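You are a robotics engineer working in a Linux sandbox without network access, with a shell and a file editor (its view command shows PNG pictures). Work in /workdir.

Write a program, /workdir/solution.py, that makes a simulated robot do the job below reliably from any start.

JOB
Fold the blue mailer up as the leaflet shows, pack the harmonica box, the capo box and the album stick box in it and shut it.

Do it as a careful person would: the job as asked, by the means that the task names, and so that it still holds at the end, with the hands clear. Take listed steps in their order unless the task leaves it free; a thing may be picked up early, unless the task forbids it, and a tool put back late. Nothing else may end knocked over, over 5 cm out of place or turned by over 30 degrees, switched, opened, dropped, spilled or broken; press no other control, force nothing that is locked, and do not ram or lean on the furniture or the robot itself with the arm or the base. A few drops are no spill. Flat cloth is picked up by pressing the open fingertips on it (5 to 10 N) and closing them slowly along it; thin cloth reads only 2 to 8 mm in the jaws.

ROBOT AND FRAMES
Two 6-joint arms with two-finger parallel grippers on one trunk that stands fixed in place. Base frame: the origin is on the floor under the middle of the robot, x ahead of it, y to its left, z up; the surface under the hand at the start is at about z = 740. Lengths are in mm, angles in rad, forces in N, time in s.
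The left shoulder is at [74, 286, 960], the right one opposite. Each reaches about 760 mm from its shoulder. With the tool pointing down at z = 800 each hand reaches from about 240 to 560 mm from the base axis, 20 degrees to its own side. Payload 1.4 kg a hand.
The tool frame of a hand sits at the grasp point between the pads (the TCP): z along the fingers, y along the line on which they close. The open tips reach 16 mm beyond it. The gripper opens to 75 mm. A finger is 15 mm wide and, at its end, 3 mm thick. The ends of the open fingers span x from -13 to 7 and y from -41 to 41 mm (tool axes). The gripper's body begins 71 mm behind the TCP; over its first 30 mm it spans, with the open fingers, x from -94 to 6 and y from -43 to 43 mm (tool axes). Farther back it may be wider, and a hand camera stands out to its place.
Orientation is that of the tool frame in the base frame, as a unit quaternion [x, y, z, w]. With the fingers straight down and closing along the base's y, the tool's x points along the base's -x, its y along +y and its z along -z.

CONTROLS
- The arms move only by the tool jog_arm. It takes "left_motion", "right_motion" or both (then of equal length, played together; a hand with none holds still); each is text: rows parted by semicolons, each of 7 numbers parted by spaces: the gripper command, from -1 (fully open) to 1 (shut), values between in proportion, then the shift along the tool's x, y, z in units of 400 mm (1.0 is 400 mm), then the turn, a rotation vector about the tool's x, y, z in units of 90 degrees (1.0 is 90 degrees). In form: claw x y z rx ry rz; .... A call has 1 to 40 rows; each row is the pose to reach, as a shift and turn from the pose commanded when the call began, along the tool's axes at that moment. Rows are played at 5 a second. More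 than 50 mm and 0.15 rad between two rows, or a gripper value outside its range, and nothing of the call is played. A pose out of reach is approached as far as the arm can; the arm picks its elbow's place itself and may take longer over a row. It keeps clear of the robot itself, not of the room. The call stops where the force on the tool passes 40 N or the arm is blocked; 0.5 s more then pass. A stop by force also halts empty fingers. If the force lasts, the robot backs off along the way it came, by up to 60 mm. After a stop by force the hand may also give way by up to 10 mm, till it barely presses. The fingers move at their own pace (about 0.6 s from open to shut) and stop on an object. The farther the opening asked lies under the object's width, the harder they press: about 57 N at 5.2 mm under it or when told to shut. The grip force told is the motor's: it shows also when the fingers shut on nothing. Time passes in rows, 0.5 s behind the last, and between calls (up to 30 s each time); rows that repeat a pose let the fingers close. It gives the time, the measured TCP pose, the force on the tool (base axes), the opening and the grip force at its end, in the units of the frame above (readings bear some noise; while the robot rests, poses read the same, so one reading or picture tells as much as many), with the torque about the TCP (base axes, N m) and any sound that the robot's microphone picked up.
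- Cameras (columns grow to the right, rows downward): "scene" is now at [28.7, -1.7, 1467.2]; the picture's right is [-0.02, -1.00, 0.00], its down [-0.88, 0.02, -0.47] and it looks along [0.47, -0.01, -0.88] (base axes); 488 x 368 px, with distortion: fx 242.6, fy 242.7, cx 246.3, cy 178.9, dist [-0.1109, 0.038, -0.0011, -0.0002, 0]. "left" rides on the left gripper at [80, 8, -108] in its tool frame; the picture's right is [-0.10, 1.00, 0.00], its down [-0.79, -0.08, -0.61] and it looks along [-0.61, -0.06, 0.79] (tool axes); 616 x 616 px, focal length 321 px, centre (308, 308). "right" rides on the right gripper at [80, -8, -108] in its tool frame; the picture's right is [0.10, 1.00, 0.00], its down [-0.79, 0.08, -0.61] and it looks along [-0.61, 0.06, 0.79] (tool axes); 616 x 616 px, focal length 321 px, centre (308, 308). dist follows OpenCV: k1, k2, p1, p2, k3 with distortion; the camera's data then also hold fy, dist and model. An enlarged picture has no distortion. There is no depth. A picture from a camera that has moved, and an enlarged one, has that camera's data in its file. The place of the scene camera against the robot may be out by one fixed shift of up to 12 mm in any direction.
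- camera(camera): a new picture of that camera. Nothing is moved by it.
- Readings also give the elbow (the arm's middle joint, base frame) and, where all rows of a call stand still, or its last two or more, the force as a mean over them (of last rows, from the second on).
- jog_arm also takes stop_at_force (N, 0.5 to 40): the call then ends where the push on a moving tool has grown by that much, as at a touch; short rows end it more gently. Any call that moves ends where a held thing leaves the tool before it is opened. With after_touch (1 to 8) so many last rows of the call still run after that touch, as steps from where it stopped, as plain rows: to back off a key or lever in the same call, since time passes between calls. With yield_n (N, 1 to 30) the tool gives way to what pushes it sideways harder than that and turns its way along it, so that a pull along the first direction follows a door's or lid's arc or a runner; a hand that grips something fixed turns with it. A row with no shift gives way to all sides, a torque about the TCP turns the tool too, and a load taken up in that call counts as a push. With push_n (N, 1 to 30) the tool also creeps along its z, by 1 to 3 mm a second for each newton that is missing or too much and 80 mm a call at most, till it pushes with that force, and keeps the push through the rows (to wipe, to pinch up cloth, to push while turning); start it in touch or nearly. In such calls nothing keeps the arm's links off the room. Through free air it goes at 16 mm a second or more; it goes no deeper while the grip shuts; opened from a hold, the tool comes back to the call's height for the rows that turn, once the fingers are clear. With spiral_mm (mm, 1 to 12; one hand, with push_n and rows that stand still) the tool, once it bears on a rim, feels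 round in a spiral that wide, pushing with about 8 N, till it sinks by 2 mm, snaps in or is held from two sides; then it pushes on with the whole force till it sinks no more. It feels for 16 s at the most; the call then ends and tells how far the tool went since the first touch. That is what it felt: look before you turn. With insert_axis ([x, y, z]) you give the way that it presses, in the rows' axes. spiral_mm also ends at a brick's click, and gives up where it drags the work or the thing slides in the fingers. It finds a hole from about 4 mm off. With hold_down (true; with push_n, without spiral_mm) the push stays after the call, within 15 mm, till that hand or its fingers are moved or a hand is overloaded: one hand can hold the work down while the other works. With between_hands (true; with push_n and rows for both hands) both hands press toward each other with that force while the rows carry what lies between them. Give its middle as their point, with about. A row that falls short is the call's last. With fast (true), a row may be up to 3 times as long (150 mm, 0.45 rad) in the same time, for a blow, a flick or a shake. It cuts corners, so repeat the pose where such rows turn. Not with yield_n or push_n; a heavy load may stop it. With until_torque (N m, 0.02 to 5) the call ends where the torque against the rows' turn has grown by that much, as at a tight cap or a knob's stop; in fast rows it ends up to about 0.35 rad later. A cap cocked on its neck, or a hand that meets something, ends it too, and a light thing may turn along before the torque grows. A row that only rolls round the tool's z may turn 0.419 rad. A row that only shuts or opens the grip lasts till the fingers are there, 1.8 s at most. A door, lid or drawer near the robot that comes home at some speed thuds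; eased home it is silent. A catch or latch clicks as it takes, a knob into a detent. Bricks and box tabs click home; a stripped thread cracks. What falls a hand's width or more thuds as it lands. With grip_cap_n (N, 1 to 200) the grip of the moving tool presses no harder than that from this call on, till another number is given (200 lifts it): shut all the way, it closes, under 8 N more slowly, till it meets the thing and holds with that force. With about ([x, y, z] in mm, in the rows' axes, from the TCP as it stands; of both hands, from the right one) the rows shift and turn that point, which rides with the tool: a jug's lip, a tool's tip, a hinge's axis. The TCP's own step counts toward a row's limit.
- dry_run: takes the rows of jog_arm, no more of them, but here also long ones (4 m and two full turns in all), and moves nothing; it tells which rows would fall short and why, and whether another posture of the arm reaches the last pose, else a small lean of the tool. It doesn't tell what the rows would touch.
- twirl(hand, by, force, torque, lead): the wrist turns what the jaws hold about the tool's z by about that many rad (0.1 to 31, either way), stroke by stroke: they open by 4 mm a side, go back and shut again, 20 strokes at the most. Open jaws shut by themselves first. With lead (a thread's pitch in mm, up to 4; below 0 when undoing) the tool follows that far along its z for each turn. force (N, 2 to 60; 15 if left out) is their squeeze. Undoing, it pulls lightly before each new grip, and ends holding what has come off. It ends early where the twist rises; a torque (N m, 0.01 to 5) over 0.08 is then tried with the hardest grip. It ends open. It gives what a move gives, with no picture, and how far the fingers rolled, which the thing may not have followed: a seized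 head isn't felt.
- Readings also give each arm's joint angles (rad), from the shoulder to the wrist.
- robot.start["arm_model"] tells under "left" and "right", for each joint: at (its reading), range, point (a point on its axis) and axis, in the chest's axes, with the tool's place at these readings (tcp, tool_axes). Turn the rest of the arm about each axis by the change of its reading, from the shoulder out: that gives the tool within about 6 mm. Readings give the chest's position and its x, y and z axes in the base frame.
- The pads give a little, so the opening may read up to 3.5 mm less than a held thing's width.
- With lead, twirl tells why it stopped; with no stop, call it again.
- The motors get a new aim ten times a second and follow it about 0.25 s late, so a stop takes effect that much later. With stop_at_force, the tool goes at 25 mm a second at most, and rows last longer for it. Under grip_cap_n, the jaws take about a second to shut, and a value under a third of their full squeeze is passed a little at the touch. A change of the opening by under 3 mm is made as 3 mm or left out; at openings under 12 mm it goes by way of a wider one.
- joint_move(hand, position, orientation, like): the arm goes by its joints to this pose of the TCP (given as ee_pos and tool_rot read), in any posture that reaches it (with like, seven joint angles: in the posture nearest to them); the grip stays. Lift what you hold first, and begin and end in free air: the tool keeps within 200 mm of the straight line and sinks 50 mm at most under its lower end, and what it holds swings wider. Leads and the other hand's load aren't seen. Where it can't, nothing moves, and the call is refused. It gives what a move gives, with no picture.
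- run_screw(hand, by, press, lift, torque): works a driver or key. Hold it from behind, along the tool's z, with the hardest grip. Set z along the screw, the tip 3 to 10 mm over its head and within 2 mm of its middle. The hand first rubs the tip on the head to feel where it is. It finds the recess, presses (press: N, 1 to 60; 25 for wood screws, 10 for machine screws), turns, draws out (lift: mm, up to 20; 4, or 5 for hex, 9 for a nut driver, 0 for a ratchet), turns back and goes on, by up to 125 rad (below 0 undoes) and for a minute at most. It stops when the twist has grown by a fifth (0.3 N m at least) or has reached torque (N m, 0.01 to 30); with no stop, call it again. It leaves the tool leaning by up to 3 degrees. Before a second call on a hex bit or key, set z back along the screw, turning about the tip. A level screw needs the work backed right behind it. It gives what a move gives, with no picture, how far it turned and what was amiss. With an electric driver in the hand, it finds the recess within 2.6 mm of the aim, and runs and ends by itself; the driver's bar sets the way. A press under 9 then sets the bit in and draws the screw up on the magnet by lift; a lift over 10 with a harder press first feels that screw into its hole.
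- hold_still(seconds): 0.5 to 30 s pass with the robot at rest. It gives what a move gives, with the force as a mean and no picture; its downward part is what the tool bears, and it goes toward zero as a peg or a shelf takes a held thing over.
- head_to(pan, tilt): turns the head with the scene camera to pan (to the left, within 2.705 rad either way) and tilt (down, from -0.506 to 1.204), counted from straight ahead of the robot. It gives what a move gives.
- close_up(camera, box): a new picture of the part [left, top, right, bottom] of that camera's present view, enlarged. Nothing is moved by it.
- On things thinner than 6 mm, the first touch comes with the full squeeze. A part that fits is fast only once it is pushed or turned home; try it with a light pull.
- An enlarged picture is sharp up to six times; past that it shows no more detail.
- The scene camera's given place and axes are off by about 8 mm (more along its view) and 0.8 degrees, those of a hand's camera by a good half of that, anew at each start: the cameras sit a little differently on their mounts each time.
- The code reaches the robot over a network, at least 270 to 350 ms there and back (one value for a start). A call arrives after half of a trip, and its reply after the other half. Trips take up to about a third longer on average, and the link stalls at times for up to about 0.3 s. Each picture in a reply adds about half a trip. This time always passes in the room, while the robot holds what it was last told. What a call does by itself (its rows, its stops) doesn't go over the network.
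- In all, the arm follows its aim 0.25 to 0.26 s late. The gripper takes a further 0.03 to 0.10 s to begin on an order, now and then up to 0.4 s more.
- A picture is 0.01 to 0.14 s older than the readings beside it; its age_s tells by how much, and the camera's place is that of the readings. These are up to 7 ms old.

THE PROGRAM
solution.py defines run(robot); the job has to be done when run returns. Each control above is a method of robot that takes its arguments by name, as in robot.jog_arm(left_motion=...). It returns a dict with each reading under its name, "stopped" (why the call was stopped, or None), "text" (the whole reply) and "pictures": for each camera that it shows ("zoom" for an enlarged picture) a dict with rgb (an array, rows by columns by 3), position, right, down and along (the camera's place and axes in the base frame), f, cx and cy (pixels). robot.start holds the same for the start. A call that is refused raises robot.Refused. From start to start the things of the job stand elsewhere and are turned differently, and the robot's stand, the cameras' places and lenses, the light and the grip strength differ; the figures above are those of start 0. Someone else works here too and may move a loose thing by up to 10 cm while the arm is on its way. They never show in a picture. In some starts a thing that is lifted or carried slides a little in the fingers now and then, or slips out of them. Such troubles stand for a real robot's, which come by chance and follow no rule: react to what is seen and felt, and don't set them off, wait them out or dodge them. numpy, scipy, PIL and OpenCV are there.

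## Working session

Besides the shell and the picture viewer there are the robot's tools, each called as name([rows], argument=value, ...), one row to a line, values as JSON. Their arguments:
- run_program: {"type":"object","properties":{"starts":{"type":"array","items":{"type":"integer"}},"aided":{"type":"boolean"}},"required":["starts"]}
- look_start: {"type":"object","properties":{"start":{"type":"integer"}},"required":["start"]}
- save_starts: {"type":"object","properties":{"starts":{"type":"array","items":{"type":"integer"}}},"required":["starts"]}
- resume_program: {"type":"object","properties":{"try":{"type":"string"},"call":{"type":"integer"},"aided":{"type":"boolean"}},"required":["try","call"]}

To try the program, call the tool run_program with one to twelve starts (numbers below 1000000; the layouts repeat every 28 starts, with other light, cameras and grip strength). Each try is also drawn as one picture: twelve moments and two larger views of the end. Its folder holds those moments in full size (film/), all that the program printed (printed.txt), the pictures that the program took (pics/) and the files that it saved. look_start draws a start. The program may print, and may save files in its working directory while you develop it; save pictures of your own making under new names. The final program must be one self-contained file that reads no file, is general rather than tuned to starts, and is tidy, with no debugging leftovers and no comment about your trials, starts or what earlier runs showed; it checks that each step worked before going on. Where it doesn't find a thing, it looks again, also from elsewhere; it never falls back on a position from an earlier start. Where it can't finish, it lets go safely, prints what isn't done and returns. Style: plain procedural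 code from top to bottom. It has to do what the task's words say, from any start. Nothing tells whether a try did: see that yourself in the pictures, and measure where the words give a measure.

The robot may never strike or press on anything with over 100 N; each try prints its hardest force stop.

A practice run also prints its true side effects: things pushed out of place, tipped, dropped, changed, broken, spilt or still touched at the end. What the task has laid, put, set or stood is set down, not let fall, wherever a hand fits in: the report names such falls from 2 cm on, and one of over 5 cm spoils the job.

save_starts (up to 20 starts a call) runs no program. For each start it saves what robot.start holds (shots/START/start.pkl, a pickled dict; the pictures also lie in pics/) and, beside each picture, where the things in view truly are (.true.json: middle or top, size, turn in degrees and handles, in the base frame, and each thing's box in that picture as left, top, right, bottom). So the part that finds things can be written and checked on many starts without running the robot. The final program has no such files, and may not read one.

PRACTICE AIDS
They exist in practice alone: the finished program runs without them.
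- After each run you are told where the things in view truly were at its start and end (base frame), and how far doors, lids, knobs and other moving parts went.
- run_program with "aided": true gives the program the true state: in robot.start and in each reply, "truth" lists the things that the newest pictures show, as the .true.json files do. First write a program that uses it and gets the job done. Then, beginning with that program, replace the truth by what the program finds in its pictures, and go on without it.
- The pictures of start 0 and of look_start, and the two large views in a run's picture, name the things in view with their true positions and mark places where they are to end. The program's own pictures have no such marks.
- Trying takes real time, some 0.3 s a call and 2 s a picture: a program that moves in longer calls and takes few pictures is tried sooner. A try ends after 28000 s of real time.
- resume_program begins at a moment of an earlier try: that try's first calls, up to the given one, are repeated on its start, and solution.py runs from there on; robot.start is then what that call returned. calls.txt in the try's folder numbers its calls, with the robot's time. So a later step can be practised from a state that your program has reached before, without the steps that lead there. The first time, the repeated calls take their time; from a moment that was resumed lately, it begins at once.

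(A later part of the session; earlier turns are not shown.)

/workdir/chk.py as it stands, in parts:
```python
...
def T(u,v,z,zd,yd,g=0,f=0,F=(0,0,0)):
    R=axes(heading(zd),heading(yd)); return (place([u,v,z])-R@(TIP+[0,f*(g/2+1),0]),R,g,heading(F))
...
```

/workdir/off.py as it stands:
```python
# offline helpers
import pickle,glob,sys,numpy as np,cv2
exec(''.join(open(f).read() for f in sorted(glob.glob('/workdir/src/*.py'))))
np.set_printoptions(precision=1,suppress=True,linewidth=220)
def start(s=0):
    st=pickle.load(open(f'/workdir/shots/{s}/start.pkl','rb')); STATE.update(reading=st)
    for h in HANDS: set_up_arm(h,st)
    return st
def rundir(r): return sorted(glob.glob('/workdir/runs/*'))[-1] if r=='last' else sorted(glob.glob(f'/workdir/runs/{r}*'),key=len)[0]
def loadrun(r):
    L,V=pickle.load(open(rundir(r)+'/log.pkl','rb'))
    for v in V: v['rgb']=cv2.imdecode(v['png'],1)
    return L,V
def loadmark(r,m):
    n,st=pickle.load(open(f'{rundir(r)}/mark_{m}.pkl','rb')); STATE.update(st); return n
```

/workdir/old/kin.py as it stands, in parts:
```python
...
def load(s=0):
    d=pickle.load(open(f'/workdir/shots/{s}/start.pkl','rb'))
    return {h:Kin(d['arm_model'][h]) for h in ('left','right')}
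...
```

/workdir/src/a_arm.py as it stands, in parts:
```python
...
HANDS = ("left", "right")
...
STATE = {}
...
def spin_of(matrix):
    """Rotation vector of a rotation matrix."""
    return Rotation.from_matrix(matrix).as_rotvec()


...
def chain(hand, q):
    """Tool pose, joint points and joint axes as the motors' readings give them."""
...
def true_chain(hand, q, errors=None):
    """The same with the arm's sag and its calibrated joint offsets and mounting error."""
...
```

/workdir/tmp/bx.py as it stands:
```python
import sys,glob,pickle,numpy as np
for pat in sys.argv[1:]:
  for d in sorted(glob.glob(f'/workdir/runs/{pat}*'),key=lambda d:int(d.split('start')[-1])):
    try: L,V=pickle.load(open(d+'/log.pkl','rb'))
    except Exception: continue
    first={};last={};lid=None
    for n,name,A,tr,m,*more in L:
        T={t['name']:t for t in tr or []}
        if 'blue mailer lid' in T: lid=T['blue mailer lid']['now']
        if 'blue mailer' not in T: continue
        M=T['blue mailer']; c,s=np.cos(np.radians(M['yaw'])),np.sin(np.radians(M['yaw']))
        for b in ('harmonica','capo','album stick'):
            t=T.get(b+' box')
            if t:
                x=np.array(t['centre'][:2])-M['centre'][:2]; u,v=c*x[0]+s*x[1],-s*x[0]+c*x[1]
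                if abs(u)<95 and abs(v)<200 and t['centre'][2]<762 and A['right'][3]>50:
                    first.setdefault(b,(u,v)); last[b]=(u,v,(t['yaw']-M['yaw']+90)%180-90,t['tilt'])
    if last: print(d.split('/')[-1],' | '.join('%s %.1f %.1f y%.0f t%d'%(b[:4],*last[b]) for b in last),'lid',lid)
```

```bash
cd /workdir && sed -i 's/A\[.right.\]\[3\]>50/True/' tmp/bx.py && python3 tmp/bx.py 065_ 066_; for s in 4 12 14; do echo == $s; grep -E "held \[|placed|sighted" runs/066_start$s/out.txt | cut -c1-220; done; cat src/b_see.py | sed -n 150,319p
```

```text
065_start1 harm 8.7 30.2 y-1 t0 | capo -37.3 -16.6 y0 t0 | albu 49.5 -15.1 y0 t0 lid 91.3
065_start2 harm 4.8 35.7 y0 t0 | capo -33.7 -14.6 y0 t0 | albu 51.9 -13.5 y1 t0 lid 91.3
065_start8 harm 5.0 37.7 y1 t0 | capo -34.4 -11.5 y0 t0 | albu 52.1 -11.5 y1 t0 lid 91.3
066_start3 harm 7.2 33.8 y0 t0 | capo -35.5 -13.8 y0 t0 | albu 52.5 -15.8 y1 t0 lid 81.2
066_start4 harm -0.2 36.2 y1 t0 | capo -27.5 -13.2 y-1 t0 | albu 48.2 -10.1 y-1 t14 lid 91.3
066_start5 harm -2.7 35.6 y2 t0 | capo -36.2 -15.7 y0 t0 | albu 51.0 -11.3 y0 t0 lid 80.8
066_start6 harm 2.0 33.5 y3 t0 | capo -37.4 -23.7 y3 t0 | albu 54.3 -15.3 y1 t0 lid 43.6
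066_start7 harm 0.2 37.7 y1 t0 | capo -38.0 -12.0 y0 t0 | albu 48.1 -14.4 y0 t0 lid 91.3
066_start9 harm 2.0 38.0 y-1 t0 | capo -36.4 -11.3 y0 t0 | albu 51.3 -9.4 y1 t0 lid 91.2
066_start10 harm 3.7 34.8 y0 t0 | capo -36.8 -15.2 y0 t0 | albu 48.0 -12.1 y0 t0 lid 91.3
066_start11 harm 0.8 34.2 y0 t0 | capo -34.6 -16.3 y0 t0 | albu 47.4 -14.7 y0 t0 lid 91.3
066_start12 harm -15.6 25.4 y8 t0 | capo -44.8 -30.3 y5 t0 | albu 48.3 -15.9 y1 t0 lid 44.0
066_start13 harm -1.0 38.3 y0 t0 | capo -35.5 -12.4 y-1 t0 | albu 50.7 -15.4 y-1 t0 lid 91.3
066_start14 harm -8.8 35.3 y3 t0 | capo -40.2 -15.2 y0 t0 | albu 42.7 -13.3 y0 t0 lid 91.3
== 4
[595] sighted [ 347.5 -144.7   15.5] -40.9 harm [ 347 -147   16] y-41 t0 | capo [395 -93  16] y-41 t0 | albu [443 -38  16] y-41 t0
[604] held [0.3 8.1 5. ] -> [-3.4  7.5  6. ] op 33.0 harm [ -3   2 123] y3 t22 | capo [396 -90  16] y-41 t0 | albu [443 -35  16] y-41 t0
[616] placed harm [-1 36 11] y1 t0 | capo [396 -90  16] y-41 t0 | albu [443 -35  16] y-41 t0
[651] sighted [326.4 144.   15. ] -12.8 harm [-1 34 11] y0 t0 | capo [330 141  16] y-13 t0 | albu [345 212  16] y-13 t0
[660] held [-0.7  9.8 15. ] -> [ 4.6 31.2 46.4] op 43.5 harm [-1 34 11] y0 t0 | capo [-37 -12 122] y-1 t5 | albu [346 210  16] y-13 t0
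[669] placed harm [-1 34 11] y0 t0 | capo [-26 -15  11] y-1 t0 | albu [346 210  16] y-13 t0
[679] sighted [342.7 214.1  15. ] -12.3 harm [ 0 34 11] y0 t0 | capo [-26 -15  11] y-1 t0 | albu [345 212  16] y-13 t0
[690] held [-0.7  9.8 15. ] -> [-3.2 12.5 15.7] op 38.6 harm [-1 34 11] y0 t0 | capo [-26 -15  11] y-1 t0 | albu [ 49 -11 119] y-1 t3
[699] placed harm [-1 34 11] y0 t0 | capo [-28 -16  11] y-1 t0 | albu [ 46 -13  19] y-1 t14
== 12
[542] sighted [ 350.  -184.1   15.5] -27.8 harm [ 350 -185   16] y-28 t0 | capo [ 384 -122   16] y-28 t0 | albu [418 -58  16] y-28 t0
[551] held [  2.3   8.7 -10. ] -> [ 1.9  8.9 -6.8] op 33.1 harm [ -1   0 120] y8 t30 | capo [ 386 -118   16] y-28 t0 | albu [420 -54  16] y-28 t0
[560] placed harm [-10  35  11] y5 t0 | capo [ 386 -118   16] y-28 t0 | albu [420 -54  16] y-28 t0
[597] sighted [364.3  95.5  15. ] -4.5 harm [-9 33 11] y7 t0 | capo [368  94  16] y-4 t0 | albu [374 166  16] y-4 t0
[609] held [-0.7  9.8 15. ] -> [ 1.1 10.9 15.5] op 43.5 harm [-9 32 11] y6 t0 | capo [-34 -15 116] y-1 t5 | albu [375 162  16] y-5 t0
[619] placed harm [-9 36 11] y3 t0 | capo [-37 -16  11] y-1 t0 | albu [375 162  16] y-5 t0
[630] sighted [371.5 168.6  15. ] -5.1 harm [-9 36 11] y4 t0 | capo [-37 -17  11] y-0 t0 | albu [373 167  16] y-4 t0
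[640] held [-0.7  9.8 15. ] -> [-0.8  9.4 15.6] op 38.6 harm [-9 35 11] y4 t0 | capo [-37 -17  11] y-0 t0 | albu [ 48 -12 117] y-0 t4
[647] placed harm [-9 35 11] y4 t0 | capo [-37 -17  11] y-0 t0 | albu [ 46 -13  11] y-0 t0
== 14
[609] sighted [ 300.5 -115.3   15.5] 72.8 harm [ 300 -117   16] y73 t0 | capo [ 369 -138   16] y73 t0 | albu [ 438 -159   16] y73 t0
[619] held [1.  7.5 0. ] -> [2.3 6.4 4. ] op 33.0 harm [ -1   3 116] y6 t24 | capo [ 371 -135   16] y74 t0 | albu [ 439 -155   16] y74 t0
[630] placed harm [-8 38 11] y3 t0 | capo [ 371 -135   16] y74 t0 | albu [ 439 -155   16] y74 t0
[668] sighted [344.9  73.1  15. ] -83.2 harm [-9 34 11] y3 t0 | capo [346  71  16] y-83 t0 | albu [417  80  16] y-83 t0
[677] held [ 1.7  8.6 -5. ] -> [-0.5 11.   1.9] op 43.5 harm [-8 34 11] y3 t0 | capo [-39 -14 113] y-2 t19 | albu [417  76  16] y-83 t0
[686] placed harm [-9 34 11] y3 t0 | capo [-39 -16  11] y-0 t0 | albu [417  76  16] y-83 t0
[697] sighted [418.4  80.6  15. ] -82.5 harm [-9 34 11] y3 t0 | capo [-39 -16  11] y0 t0 | albu [417  80  16] y-83 t0
[708] held [  2.7   9.8 -15. ] -> [ 0.5  9.9 -7.2] op 38.4 harm [-9 34 11] y3 t0 | capo [-40 -17  11] y-0 t0 | albu [ 45 -13 114] y-2 t28
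[715] placed harm [-9 34 11] y3 t0 | capo [-39 -15  11] y-0 t0 | albu [ 41 -15  11] y-0 t0
def blue_edges(view, points, outward, maps, reach):
    """Near each outline point, the pixel where blue card gives way to the table."""
    pixels = project(view, points)
    along = project(view, points + 0.5 * np.cross(UP, outward)) - pixels
    normal = np.column_stack([along[:, 1], -along[:, 0]])
    normal /= np.linalg.norm(normal, axis=1)[:, None] + 1e-9
    normal *= np.sign(((project(view, points + 0.5 * outward) - pixels) * normal).sum(1))[:, None]
    steps = np.arange(-reach - 4, reach + 4.01, 0.5)
    grid = pixels[:, None] + steps[None, :, None] * normal[:, None] - 0.5
    blue, red = (map_coordinates(m, [grid[..., 1], grid[..., 0]], order=1, cval=np.nan) for m in maps)
    border = (blue[:, :-16] > 0) & (blue[:, 16:] < -0.2) & (red[:, 16:] > np.maximum(1.5 * red[:, :-16], 40))
    slope = np.nan_to_num(blue[:, 7:-9] - blue[:, 9:-7])
    score = slope * border * (1 - 0.3 * np.abs(steps[8:-8]) / max(reach, 30))
    each, peak = np.arange(len(points)), np.clip(score.argmax(1), 1, score.shape[1] - 2)
    before, top, after = (slope[each, peak + i] for i in (-1, 0, 1))
    offset = steps[8:-8][peak] + 0.5 * np.clip(0.5 * (after - before) / np.maximum(2 * top - before - after, 1e-6), -1, 1)
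    return pixels + offset[:, None] * normal, normal, score[each, peak] > 0.02


def camera_on_blank(view, reaches):
    """The camera's pose from the flat blank's outline, with the fit's weight matrix; None if it fails."""
    points, outward = blank_outline()
    points, outward = place(points), heading(outward)
    maps = blueness(view["rgb"]), cv2.GaussianBlur(view["rgb"][..., 0].astype(np.float32), (0, 0), 0.8)
    for reach in reaches:
        found, normal, good = blue_edges(view, points, outward, maps, reach)
        if good.sum() < 50:
            return None

        def gaps(change):
            return ((project(nudged(view, change), points[good]) - found[good]) * normal[good]).sum(1)

        change = np.zeros(6)
        for k in range(6):
            gap = gaps(change)
            slopes = np.column_stack([(gaps(change + d) - gap) / d.sum() for d in np.diag([0.1] * 3 + [1e-4] * 3)])
            weight = 1 / (1 + (gap / max(0.7, reach / (3 + 2 * k))) ** 2)
            firmness = slopes.T @ (slopes * weight[:, None])
            change -= np.linalg.solve(firmness + reach * np.diag([0.01] * 3 + [10] * 3), slopes.T @ (weight * gap))
        gap = gaps(change)
        view = nudged(view, change)
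    if (np.abs(gap) < 1.2).sum() < max(60, 0.75 * len(gap)):
        return None
    return dict(view, firmness=firmness)


def fit_arm(hand, sights):
    """Joint offsets, mounting error and camera error that explain the camera poses seen."""
    spread = np.r_[[0.02, 0.02, 0.02, 0.06, 0.03, 0.035], [15, 12, 6], [0.008, 0.008, 0.015], [5] * 3, [0.007] * 3]
    floor = np.diag([0.4] * 3 + [0.002] * 3) ** 2
    whiten = [np.linalg.inv(np.linalg.cholesky(2 * np.linalg.inv(s["firmness"]) + floor)) for s in sights]

    def misfit(scaled):
        errors, rows = scaled * spread, [scaled]
        for sight, weight in zip(sights, whiten):
            at, looks = hand_camera(hand, sight["joints"], errors)
            rows.append(weight @ np.r_[at - sight["at"], spin_of(looks @ sight["axes"].T)])
        return np.concatenate(rows)

    fit = least_squares(misfit, STATE[hand]["errors"] / spread, loss="soft_l1", f_scale=2.0, max_nfev=30)
    STATE[hand]["errors"] = fit.x * spread
    return np.abs(fit.fun[18:]).reshape(-1, 6).max(1)


def calibrate_arm(hand):
    """Look at the flat blank from several sides and fit the arm's errors to the pictures."""
    side = 1 if hand == "right" else -1
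    foot = STATE[hand]["point"][0]
    sights = []
    # tip place in the mailer's frame, lean outward and inward from the shoulder, roll
    for u, v, z, out, inward, roll in (
            (60, 40, 190, 0, 0, 0), (150, 40, 110, 10, 30, -60), (20, -10, 100, 35, 10, 0), (-30, 60, 120, 15, -25, 60),
            (60, 150, 110, 5, 0, -75), (130, 10, 90, -15, 35, 10), (40, 40, 130, 30, 20, 70), (80, 60, 90, 10, -20, -20),
            (100, 0, 160, 10, 0, 30), (0, 100, 160, 25, 10, -30), (120, 100, 150, 20, 0, 0)):
        p = place([side * u, v, z])
        p[0] = max(p[0], 290)
        ahead = unit((p - foot) * [1, 1, 0])
        across = np.cross(UP, ahead)
        for extra in (0, 10, 20, 30, 40):
            tool = (turn(across, -out - extra) @ turn(ahead, side * inward) @ axes(-UP, across) @ turn(UP, side * roll))
            q, miss = solve(hand, p, tool, margin=0.15)
            if miss < 1:
                break
        if miss > 1 or not travel(**{hand: (q, 0.0)}, rest=4):
            continue
        note_lag(hand)
        sight = camera_on_blank(hand_view(hand), (45, 45, 25, 12, 6, 3, 3) if len(sights) < 3 else (25, 12, 6, 3, 3))
        if sight is not None:
            sights.append(sight)
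            misfits = fit_arm(hand, sights)
        if len(sights) >= 10:
            break
    return len(sights) >= 5 and np.median(misfits) < 3.5 and (misfits > 7).sum() <= 1


def distances(mask):
    """For each cell of the table's grid, the mm to a mask on it; below zero within the mask."""
    outside, inside = (cv2.distanceTransform(part.astype(np.uint8), cv2.DIST_L2, 5) for part in (~mask, mask))
    return GRAIN * (outside - inside)


def map_table(view):
    """Note the colours of wood and card, where the table is free and what else in the picture is bluish."""
    blue = blueness(view["rgb"])
    blank = fill(np.zeros(blue.shape, np.uint8), project(view, place(blank_shape())) - 0.5, 1) > 0
    around = grown(blank, 9) & ~grown(blank, 4)
    card, wood = np.median(blue[grown(blank, -3)]), np.percentile(blue[around], 35)
    STATE["tones"] = wood + (card - wood) * np.array([0.25, 0.65])
    STATE["behind"] = np.where(grown(blank, 3), wood, cv2.dilate(blue, np.ones((3, 3)))).astype(np.float32)

    logs = np.log(cv2.GaussianBlur(view["rgb"].astype(np.float32), (0, 0), 1) + 6)
    logs -= np.median(logs[around & (blue < STATE["tones"][0])], axis=0)
    shade = logs.mean(2)
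    plain = (np.abs(logs - shade[..., None]).max(2) < 0.13) & (shade > -1)
    plain, blank = (from_above(view, mask.astype(np.float32), TABLE) > 0.5 for mask in (plain, grown(blank, 3)))
    middle = np.abs(CORNER[1] + GRAIN * np.arange(CELLS[1]) - 100) < 400
    share = (plain & ~blank & middle).sum(1) / np.maximum((~blank & middle).sum(1), 1)
    edge = np.argmax(np.convolve(share > 0.5, np.ones(8), "valid") == 8)
    things = ~(plain | blank)
    things[:edge + 4] = False
    things = grown(grown(things, -4), 4)
    leaflet = things & (from_above(view, ((blue > STATE["tones"][0]) & (shade > -0.1)).astype(np.float32), TABLE) > 0.5)
    leaflet[:edge + 80] = False
    leaflet = grown(grown(np.maximum.accumulate(grown(leaflet, -1)), 14), -12)
    STATE.update(edge=CORNER[0] + GRAIN * edge, low=distances(things), tall=distances(leaflet))


def calibrate_scene():
    """Find the blank and set the scene camera's pose by its outline."""
    STATE["scene"] = view_of(call("camera", camera="scene")["pictures"]["scene"])
    STATE["scene_size"] = np.array(STATE["scene"]["rgb"].shape[1::-1], float)
    if find_blank(STATE["scene"]) < 0.6:
        return False
    outline = place(blank_outline()[0])
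    view = camera_on_blank(scene_view(outline + 0.08 * (outline - outline.mean(0))), (14, 8, 4, 3, 3))
    if view is None:
        return False
    twist = np.degrees(spin_of(STATE["scene"]["axes"] @ view["axes"].T)[2])
    middle = place([0, 0, 0])
    STATE["scene"].update(at=middle + turn(UP, twist) @ (view["at"] - middle), axes=turn(UP, twist) @ view["axes"])
    STATE["mailer"][2] += twist
    map_table(STATE["scene"])
    return True


def begin(robot):
    STATE.clear()
    STATE.update(robot=robot, reading=robot.start, folds={}, clicks=0)
    for hand in HANDS:
        set_up_arm(hand, robot.start)
        view = view_of(robot.start["pictures"][hand])
        p, tool = pose(hand)
        STATE[hand]["camera"] = (CAMERA_AT[hand], tool.T @ view["axes"])
        swing(hand, PARKED)


def survey():
    """Find the blank and calibrate the cameras and arms on it."""
    for _ in range(3):
        if not calibrate_scene():
            continue
        for hand in HANDS[::-1]:
            good = calibrate_arm(hand)
            move(**{hand: (aim(hand)[0] + 60 * UP,)}, rest=0)
            travel(**{hand: (PARKED, 0.0)})
            if not good:
                break
        else:
            return
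    raise Trouble("the flat mailer was not found")
```

View /workdir/runs/066_start25/film.png

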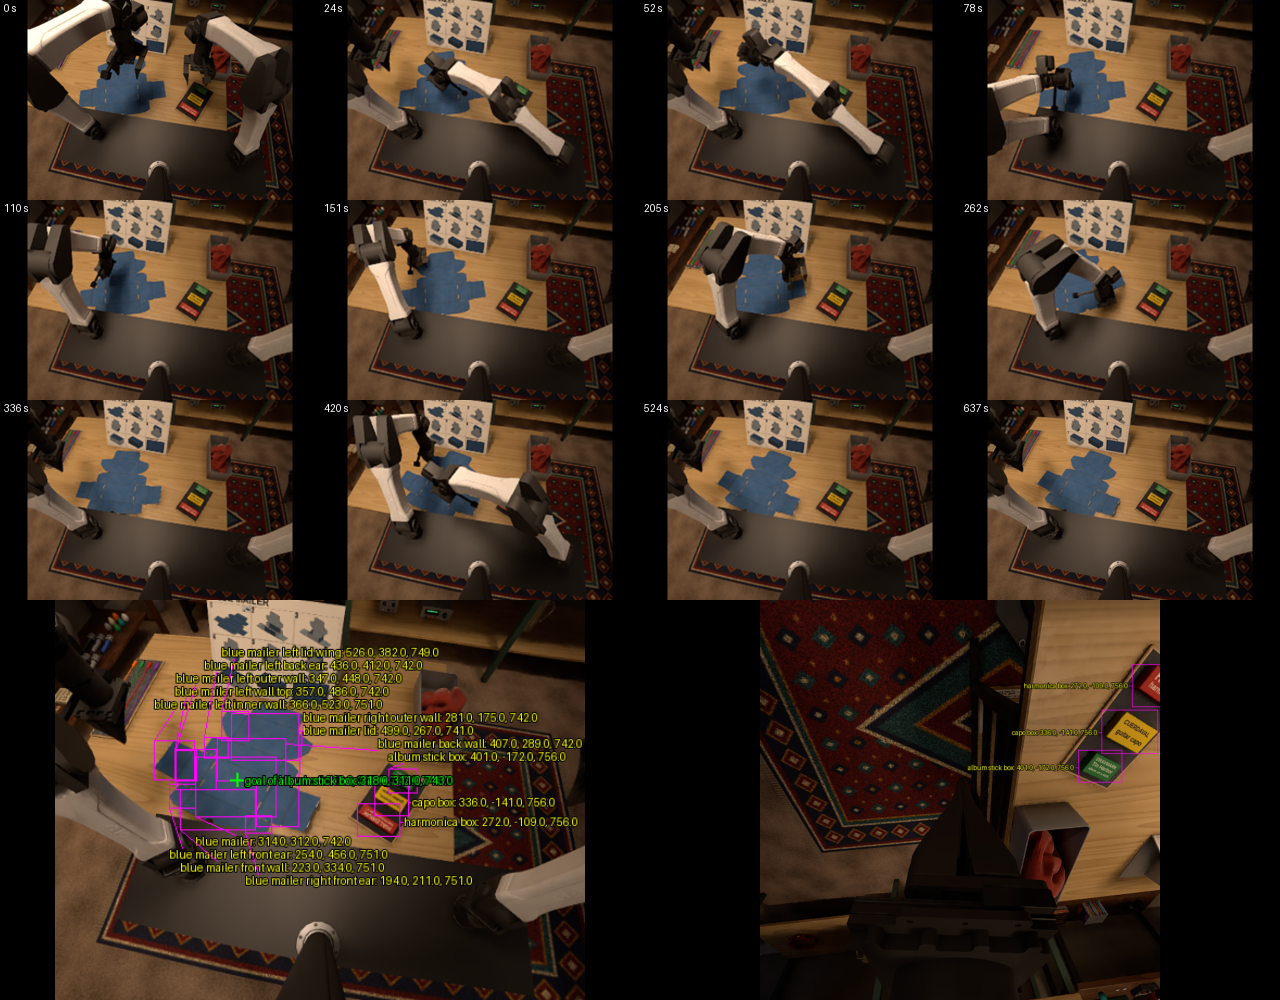

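```bash
cd /workdir && cat > tmp/j1.py <<'E'
import sys,glob,pickle,re,numpy as np
sys.path.insert(0,'/workdir')
from chk import *
np.set_printoptions(precision=2,suppress=True,linewidth=200)
start(0); L,V=loadrun('066_start25'); loadmark('066_start25','cal')
print(STATE['right']['range'].T)
out=open('runs/066_start25/out.txt').read()
bad={int(m[1]):m[2] for m in re.finditer(r'\[(\d+)\]   >> (stopped|right hand out)',out)}
for n,name,A,tr,m,*more in L:
    if (n in bad or 5<n<20 or 77<n<90) and n<170 and name=='jog_arm':
        q,sent,goal,op=A['right']; print(n,bad.get(n,'')[:4],q,'goal',goal,'tcp',true_chain('right',q)[0].round(), more[0]['right'].round())
# largest J1 per run
for d in sorted(glob.glob('runs/06[56]_start*')):
    L,V=pickle.load(open(d+'/log.pkl','rb'))
    Q=np.array([A['right'][0] for n,name,A,*_ in L if 'right' in A]); k=Q[:,0].argmax()
    Ql=np.array([A['left'][0] for n,name,A,*_ in L if 'left' in A]); kl=Ql[:,0].argmax()
    print(d[5:],k,Q[k],kl,Ql[kl,:3])
E
python3 tmp/j1.py
```

```text
[[-2.58 -1.54  0.03 -1.54  0.03 -2.06]
 [ 3.02  2.06  3.05  1.54  3.11  2.06]]
7  [ 0.86  1.1   0.71  1.05  1.02 -1.16] goal [ 0.86  1.09  0.68  1.05  1.01 -1.15] tcp [382. 122. 832.] [ 0.  1. -0.]
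9 stop [1.18 1.15 0.72 0.52 1.42 0.04] goal [1.18 1.12 0.69 0.52 1.42 0.04] tcp [294. 263. 817.] [ 2.  4. -0.]
10 stop [1.26 1.18 0.76 0.1  2.13 1.15] goal [1.26 1.18 0.74 0.09 2.13 1.16] tcp [349. 334. 848.] [ 0. -0.  0.]
11  [0.88 1.08 0.86 0.68 0.93 0.05] goal [0.88 1.1  0.82 0.69 0.93 0.05] tcp [346. 166. 830.] [-2. -2. -0.]
13 stop [0.98 1.09 0.75 0.39 1.19 1.16] goal [0.98 1.09 0.81 0.39 1.19 1.16] tcp [358. 274. 887.] [-0. -1. -0.]
14 stop [ 1.21  1.17  0.66  0.45  2.09 -0.15] goal [ 1.21  1.15  0.73  0.43  2.08 -0.16] tcp [385. 241. 844.] [1. 1. 0.]
15  [1.09 0.85 0.99 0.61 1.62 0.57] goal [1.09 0.83 0.97 0.62 1.62 0.57] tcp [329. 193. 883.] [2. 3. 0.]
17  [ 1.12  1.18  0.46  0.26  1.48 -0.46] goal [ 1.12  1.22  0.45  0.3   1.48 -0.46] tcp [399. 328. 934.] [-1. -3. -0.]
19  [0.99 1.01 0.77 0.48 1.65 0.08] goal [0.99 0.98 0.79 0.47 1.64 0.08] tcp [431. 206. 877.] [2. 3. 0.]
78  [1.11 0.72 1.25 0.6  1.64 0.1 ] goal [1.1  0.73 1.3  0.57 1.63 0.1 ] tcp [313. 135. 866.] [-1. -1. -0.]
79  [1.11 0.85 1.41 0.38 1.63 0.1 ] goal [1.1  0.84 1.4  0.36 1.63 0.1 ] tcp [304. 119. 772.] [-0.  0.  0.]
80 stop [1.11 0.84 1.35 0.36 1.64 0.1 ] goal [1.1  0.84 1.4  0.36 1.63 0.1 ] tcp [318. 141. 790.] [-0. -0. -1.]
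81  [1.1  0.85 1.42 0.33 1.63 0.1 ] goal [1.1  0.86 1.41 0.33 1.63 0.1 ] tcp [312. 126. 769.] [-0.  0.  1.]
82  [1.1  0.86 1.36 0.33 1.64 0.1 ] goal [1.1  0.86 1.41 0.33 1.63 0.1 ] tcp [321. 140. 779.] [-1. -2.  1.]
83  [1.1  0.87 1.41 0.33 1.63 0.1 ] goal [1.1  0.86 1.41 0.33 1.63 0.1 ] tcp [313. 123. 764.] [ 1.  2. -0.]
84  [1.1  0.87 1.41 0.33 1.63 0.09] goal [1.1  0.86 1.41 0.33 1.63 0.1 ] tcp [313. 123. 764.] [ 1.  2. -1.]
85  [1.1  0.87 1.43 0.31 1.62 0.1 ] goal [1.1  0.88 1.42 0.31 1.63 0.1 ] tcp [309. 124. 758.] [-0. -1. 11.]
86  [1.05 0.88 1.42 0.28 1.61 0.09] goal [1.05 0.89 1.42 0.24 1.64 0.1 ] tcp [332. 121. 758.] [-6. -3. 11.]
87  [0.99 0.91 1.39 0.16 1.66 0.08] goal [1.   0.9  1.41 0.15 1.64 0.09] tcp [382. 127. 758.] [-6. -3.  8.]
88  [1.   0.91 1.39 0.16 1.66 0.08] goal [1.   0.9  1.41 0.15 1.64 0.09] tcp [381. 128. 757.] [-5. -2.  8.]
89 stop [1.   0.73 1.29 0.39 1.66 0.08] goal [1.   0.75 1.3  0.41 1.64 0.09] tcp [383. 135. 862.] [ 0. -1. -1.]
111 stop [ 0.97  0.9   1.41 -0.18  1.65  0.08] goal [ 0.97  0.9   1.45 -0.17  1.65  0.08] tcp [430. 177. 792.] [-0. -1. -1.]
122 righ [1.21 0.93 1.32 0.24 1.66 0.09] goal [1.24 0.92 1.36 0.19 1.64 0.09] tcp [283. 180. 761.] [ 4. -3. 10.]
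125 stop [1.21 0.8  1.16 0.49 1.66 0.08] goal [1.22 0.8  1.2  0.51 1.65 0.1 ] tcp [286. 194. 863.] [0. 0. 1.]
131 stop [1.07 0.87 1.35 0.18 1.64 0.1 ] goal [1.07 0.87 1.39 0.18 1.64 0.09] tcp [353. 167. 789.] [-0. -0. -1.]
135 stop [1.07 0.9  1.4  0.15 1.64 0.09] goal [1.07 0.89 1.4  0.15 1.64 0.09] tcp [347. 152. 763.] [ 0.  1. -1.]
141 stop [1.17 0.75 1.24 0.52 1.63 0.09] goal [1.18 0.75 1.27 0.54 1.64 0.1 ] tcp [291. 166. 862.] [ 0. -0.  0.]
159 righ [1.29 0.82 1.35 0.46 1.63 0.11] goal [1.29 0.86 1.36 0.37 1.64 0.1 ] tcp [224. 159. 796.] [-0. -1. -0.]
162 righ [1.3  0.82 1.35 0.45 1.63 0.11] goal [1.29 0.88 1.37 0.34 1.64 0.1 ] tcp [222. 161. 798.] [-1. -0. -0.]
165 righ [1.3  0.82 1.35 0.45 1.63 0.11] goal [1.29 0.9  1.38 0.32 1.64 0.1 ] tcp [223. 161. 797.] [-0.  1.  1.]
168 righ [1.3  0.82 1.35 0.44 1.63 0.11] goal [1.29 0.9  1.38 0.32 1.64 0.1 ] tcp [223. 161. 796.] [0. 0. 0.]
065_start1 585 [ 1.2   0.21  1.49  0.89  1.71 -0.12] 132 [0.8  1.14 0.72]
065_start2 235 [ 1.05  0.58  2.14 -0.28  1.7  -0.7 ] 84 [0.88 0.49 2.08]
065_start3 9 [1.11 1.17 0.59 0.83 2.03 1.06] 93 [0.8  0.81 1.5 ]
065_start4 17 [ 0.93  0.59  1.71  0.77  1.96 -0.17] 114 [0.99 0.47 2.2 ]
065_start5 17 [ 1.05  0.65  1.59  0.76  1.94 -0.1 ] 32 [0.79 0.37 1.87]
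065_start6 9 [1.02 1.01 0.98 0.41 2.01 1.14] 66 [0.83 0.36 2.32]
065_start7 251 [ 1.12  0.62  2.23 -0.44  1.68 -0.66] 81 [0.53 0.5  2.22]
065_start8 252 [ 1.14  0.6   2.14 -0.27  1.71 -0.63] 125 [0.92 1.13 0.87]
066_start10 238 [ 1.14  0.63  2.05 -0.3   1.71 -0.68] 85 [0.78 0.53 2.05]
066_start11 606 [ 1.14  0.23  1.49  0.93  1.73 -0.1 ] 50 [0.86 0.71 1.7 ]
066_start12 237 [ 1.14  0.62  2.16 -0.41  1.69 -0.61] 66 [1.04 0.59 1.91]
066_start13 626 [ 1.15  0.25  1.96  0.44  1.63 -0.15] 66 [0.72 0.78 1.57]
066_start14 307 [ 1.18  0.66  2.03 -0.35  1.79 -0.58] 109 [0.91 0.58 1.95]
066_start25 228 [1.3  0.82 1.35 0.43 1.64 0.11] 93 [0.65 0.38 2.31]
066_start3 9 [1.12 1.16 0.61 0.81 2.03 1.05] 82 [0.66 0.38 2.28]
066_start4 288 [ 1.13  0.64  2.07 -0.26  1.77 -0.64] 32 [0.92 0.47 1.72]
066_start5 292 [ 1.18  0.64  2.09 -0.36  1.78 -0.53] 146 [1.02 0.67 1.79]
066_start6 651 [ 1.16  0.2   1.51  0.97  1.73 -0.04] 79 [0.88 0.42 2.19]
066_start7 261 [ 1.06  0.58  2.16 -0.36  1.59 -0.76] 79 [0.59 0.52 2.14]
066_start9 241 [ 1.17  0.55  2.2  -0.4   1.71 -0.65] 63 [1.04 0.51 2.04]
```

```bash
cd /workdir && cat > tmp/j2.py <<'E'
import sys,glob,pickle,re,numpy as np
sys.path.insert(0,'/workdir')
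from chk import *
np.set_printoptions(precision=0,suppress=True,linewidth=200)
start(0); L,V=loadrun('066_start25'); loadmark('066_start25','cal')
out=open('runs/066_start25/out.txt').read()
bad={int(m[1]):m[2] for m in re.finditer(r'\[(\d+)\]   >> (stopped in row \d+|right hand out)',out)}
for n,name,A,tr,m,*more in L:
    if (n in bad or 3<n<25 or 77<n<90) and n<142 and name in('jog_arm','joint_move'):
        q,sent,goal,op=A['right']; p,R=chain('right',q)[:2]; ps,Rs=chain('right',sent)[:2]
        print(n,name[:3],bad.get(n,'')[8:],'q',q.round(2)*100,'sent-q',(sent-q)*1000,'sent-goal',(sent-goal)*1000,'lag',np.linalg.norm(p-ps).round(), (1000*np.linalg.norm(spin_of(R.T@Rs))).round())
for d in sorted(glob.glob('runs/06[56]_start*')):
    try: st=pickle.load(open(d+'/mark_cal.pkl','rb'))[1]
    except Exception: continue
    print(d[5:],*[f"{h[0]} {st[h]['usual'][0]*1000} {st[h]['usual'][1]*1000}" for h in HANDS])
E
python3 tmp/j2.py; sed -n 5,20p runs/066_start25/calls.txt | cut -c1-200
```

```text
5 jog  q [107. 113.  50.  90. 158.  -0.] sent-q [   9.   -5. -106.  -16.   -7.   12.] sent-goal [  7.  22. -13. -12.   5.  11.] lag 48.0 128.0
7 jog  q [  86.  110.   71.  105.  102. -116.] sent-q [ -6. -17.  -2.   5. -17.  -7.] sent-goal [ -8. -15.  28.  13. -12. -11.] lag 10.0 23.0
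9 jog in row 18 q [118. 115.  72.  52. 142.   4.] sent-q [  8. -27.   1.  -9.  16.   9.] sent-goal [  9.  -1.  28. -15.  13.  12.] lag 18.0 36.0
10 jog in row 17 q [126. 118.  76.  10. 213. 115.] sent-q [  9.  -5.  12. -26.  13.  18.] sent-goal [  9.  -1.  28. -15.  13.  12.] lag 6.0 31.0
11 jog  q [ 88. 108.  86.  68.  93.   5.] sent-q [ -6.   2. -14.   9. -16. -10.] sent-goal [ -6. -17.  28.   6. -16.  -8.] lag 5.0 16.0
13 jog in row 17 q [ 98. 109.  75.  39. 119. 116.] sent-q [  8. -17.   9. -20.  12.  10.] sent-goal [  9.  -8. -52. -16.  13.  12.] lag 11.0 26.0
14 jog in row 19 q [121. 117.  66.  45. 209. -15.] sent-q [  5. -14.  15. -18.   9. -16.] sent-goal [  9.  -1. -52.   7.  13.  -9.] lag 6.0 20.0
15 jog  q [109.  85.  99.  61. 162.  57.] sent-q [ -7. -29.   7.  19. -13.  11.] sent-goal [ -6.  -8.  28.   7. -16.  12.] lag 13.0 19.0
17 jog  q [112. 118.  46.  26. 148. -46.] sent-q [  7.  44. -61.  24. -17. -13.] sent-goal [  9.  -1. -52. -16. -15.  -9.] lag 11.0 28.0
19 jog  q [ 99. 101.  77.  48. 165.   8.] sent-q [ -7. -50.  48.  -4.  10.  11.] sent-goal [ -6. -15.  26.  11.  13.  11.] lag 15.0 23.0
21 jog  q [ 99. 103.  35.  73. 165.   7.] sent-q [ -5.  76. -67. 103.  10.  14.] sent-goal [ -6.  20. -50.  11.  13.  11.] lag 40.0 112.0
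22 jog  q [-65.  15. 161. 131. 157. -50.] sent-q [ -4. -23.  17.   1. -12.  -8.] sent-goal [ -7. -23.  28.   7. -16. -10.] lag 5.0 13.0
23 jog  q [-65.  15. 161. 131. 156. -50.] sent-q [ -4. -23.  15.   1. -10.  -8.] sent-goal [ -7. -23.  28.   7. -16. -10.] lag 5.0 13.0
78 jog  q [111.  72. 125.  60. 164.  10.] sent-q [  0.  29.  -2. -21.   8.  12.] sent-goal [  8.  20. -52.   3.  11.  11.] lag 13.0 15.0
79 jog  q [111.  85. 141.  38. 163.  10.] sent-q [  0.  12.  20. -18.  11.   7.] sent-goal [ 8. 20. 28.  3. 11. 11.] lag 12.0 19.0
80 jog in row 4 q [111.  84. 135.  36. 164.  10.] sent-q [-11. -29.   2. -19.   7.  -9.] sent-goal [ -7. -23. -52. -17.  11. -10.] lag 20.0 48.0
81 jog  q [110.  85. 142.  33. 163.  10.] sent-q [ -5.  20.  15. -14. -11.   6.] sent-goal [ -6.  12.  20. -17. -16.   7.] lag 15.0 24.0
82 jog  q [110.  86. 136.  33. 164.  10.] sent-q [-3. 17.  3.  3.  9. -9.] sent-goal [ -6.  20. -52.   7.  11. -10.] lag 11.0 27.0
83 jog  q [110.  87. 141.  33. 163.  10.] sent-q [  4. -29.  15. -14. -11.  -6.] sent-goal [  0. -23.  15. -14. -11.  -9.] lag 12.0 32.0
84 jog  q [110.  87. 141.  33. 163.   9.] sent-q [  9. -35.  15. -14. -11.   9.] sent-goal [  4. -29.  15. -14. -11.   6.] lag 16.0 37.0
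85 jog  q [110.  87. 143.  31. 162.  10.] sent-q [ 8. 80. 40. 22. -1.  5.] sent-goal [  9.  75.  48.  22. -12.   9.] lag 64.0 142.0
86 jog  q [105.  88. 142.  28. 161.   9.] sent-q [-32.  75.  14. -62.  85. -18.] sent-goal [-27.  71.  13. -18.  62. -19.] lag 49.0 106.0
87 jog  q [ 99.  91. 139.  16. 166.   8.] sent-q [-20.  60.   4. -50.  49. -14.] sent-goal [-30.  68. -15. -40.  70. -24.] lag 34.0 63.0
88 jog  q [100.  91. 139.  16. 166.   8.] sent-q [-16.  57.   9. -38.  33.  -9.] sent-goal [-24.  69. -13. -31.  55. -20.] lag 33.0 52.0
89 jog in row 7 q [100.  73. 129.  39. 166.   8.] sent-q [  0. -17. -20.  23. -13.   7.] sent-goal [ -4. -35. -32.   3.   9.  -6.] lag 14.0 21.0
111 jog in row 4 q [ 97.  90. 141. -18. 165.   8.] sent-q [ -6. -23.  -7.  14.  15. -11.] sent-goal [ -7. -23. -52.   7.  13. -10.] lag 16.0 26.0
122 jog nd out q [121.  93. 132.  24. 166.   9.] sent-q [  80.   61.   24.   51. -107.   30.] sent-goal [ 40.  71. -16. 104. -93.  28.] lag 84.0 205.0
125 jog in row 5 q [121.  80. 116.  49. 166.   8.] sent-q [  6. -26. -10.  25.  -9.  11.] sent-goal [ -0. -23. -52.   7.  -2.  -1.] lag 16.0 19.0
131 jog in row 4 q [107.  87. 135.  18. 164.  10.] sent-q [-11. -25. -11.   4.  16. -14.] sent-goal [ -7. -23. -52.  -1.  15. -10.] lag 21.0 39.0
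135 jog in row 3 q [107.  90. 140.  15. 164.   9.] sent-q [-15. -30.   8. -19. -15.   7.] sent-goal [-14. -26.   7. -18. -16.   3.] lag 18.0 46.0
141 jog in row 7 q [117.  75. 124.  52. 163.   9.] sent-q [ 10. -21. -16.  23.  -6.  11.] sent-goal [  2. -26. -52.   5. -16.   3.] lag 16.0 19.0
065_start1 l [ 9. 22. 12. 11. 14. 10.] [ 0. -2.  0. -2.  0.  0.] r [ 8. 28. 13. 12. 12. 13.] [-1. -5. -1. -1.  1.  0.]
065_start2 l [ 7. 22. 13. 11. 12. 10.] [-2.  2. -4. -3. -0. -1.] r [ 8. 27. 16. 13. 14. 11.] [-1. -2. -4. -0. -1. -1.]
065_start3 l [ 8. 17. 13. 14. 13. 12.] [ 1.  0. -0. -3.  2.  1.] r [ 8. 25.  6. 15. 11. 12.] [-0. -4.  1. -4.  1. -0.]
065_start4 l [ 6. 23. 17. 13. 11.  9.] [-0. -0. -4. -0.  1.  0.] r [ 6. 22. 13. 10. 12. 11.] [-1. -2. -2.  0. -1. -0.]
065_start5 l [ 8. 22. 13. 12. 12. 11.] [-0. -1. -2. -1.  2.  1.] r [ 8. 24. 15. 10. 12. 11.] [-1. -3.  1. -2.  0. -0.]
065_start6 l [ 8. 21. 16. 10. 14. 13.] [ 0.  1. -3. -2.  1. -1.] r [ 7. 25.  8. 10. 13. 12.] [-0. -4.  0. -3.  1. -0.]
065_start7 l [ 9. 23. 17. 10. 13. 13.] [ 1. -1. -1. -3.  1.  1.] r [ 5. 28.  6. 15. 10. 13.] [ 0. -5. -2.  0. -0. -1.]
065_start8 l [ 8. 23. 11. 12. 14. 12.] [-1. -3.  1. -3.  1. -1.] r [ 8. 28. 17. 11. 13. 11.] [-1. -2. -3. -1.  0. -1.]
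066_start10 l [ 9. 20. 13. 12. 10. 11.] [ 0. -0. -2. -2.  1. -0.] r [ 6. 25. 12. 10. 13. 10.] [-1. -3.  1. -3.  1. -0.]
066_start11 l [ 8. 17. 13.  9. 12. 10.] [ 0.  1. -3. -1.  0.  1.] r [ 8. 29. 12. 14. 14. 12.] [-0. -7.  5. -4. -0. -1.]
066_start12 l [ 5. 21. 12. 11. 14. 12.] [ 1. -1. -1. -2.  2.  1.] r [ 7. 22. 13. 13. 12. 12.] [-1. -0. -2. -2.  1.  1.]
066_start13 l [ 8. 20. 12. 11. 14. 12.] [ 0. -1. -1. -1. -0.  2.] r [ 8. 27. 11.  6. 14. 11.] [-1. -6.  4. -6. -1. -1.]
066_start14 l [ 9. 15. 11. 10. 10. 12.] [-3. -0. -1. -2. -1. -3.] r [ 8. 31. 17.  7. 13. 11.] [-0. -2. -6.  2. -1.  0.]
066_start25 l [ 9. 17. 11.  9. 13. 12.] [-2.  1. -2. -0.  2. -1.] r [ 7. 22. 40.  2. 13. 11.] [  1.  -2. -12.   5.  -3.   0.]
066_start3 l [ 9. 17. 13. 12. 13. 11.] [ 1. -1. -1. -2.  2.  1.] r [ 8. 26. 11. 11. 11. 12.] [ 0. -4.  2. -4.  1. -1.]
066_start4 l [ 5. 23. 16. 12. 10.  9.] [-0.  1. -4. -0.  0.  0.] r [ 7. 24. 15. 12. 13. 10.] [ 0. -2. -1. -1.  1.  0.]
066_start5 l [ 8. 22. 14. 12. 12. 12.] [-1. -1. -1. -1.  2.  1.] r [ 8. 24. 13.  9. 12. 11.] [-1. -3.  1. -4. -0. -1.]
066_start6 l [ 8. 21. 16. 11. 14. 13.] [ 0.  1. -1. -2. -0. -1.] r [ 7. 27. 10. 10. 13. 11.] [-1. -5.  1. -4.  1.  1.]
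066_start7 l [ 8. 22. 15.  9. 12. 12.] [ 1. -1. -2. -0. -0.  1.] r [ 6. 31. 12. 20. 11. 13.] [ 0. -5. -3. -2. -1. -1.]
066_start9 l [ 6. 23. 15. 13. 14. 11.] [ 0. -1. -0. -3.  0. -0.] r [ 7. 23. 11. 10. 12. 10.] [ 0. -2. -1. -1.  2.  1.]
5 13.2 s jog_arm
6 13.6 s camera
7 18.1 s jog_arm
8 18.4 s camera
9 23.7 s jog_arm
10 28.4 s jog_arm
11 33.1 s jog_arm
12 33.5 s camera
13 38.5 s jog_arm
14 43.7 s jog_arm
15 47.2 s jog_arm
16 47.5 s camera
17 52.1 s jog_arm
18 52.4 s camera
19 55.8 s jog_arm
20 56.1 s camera
```

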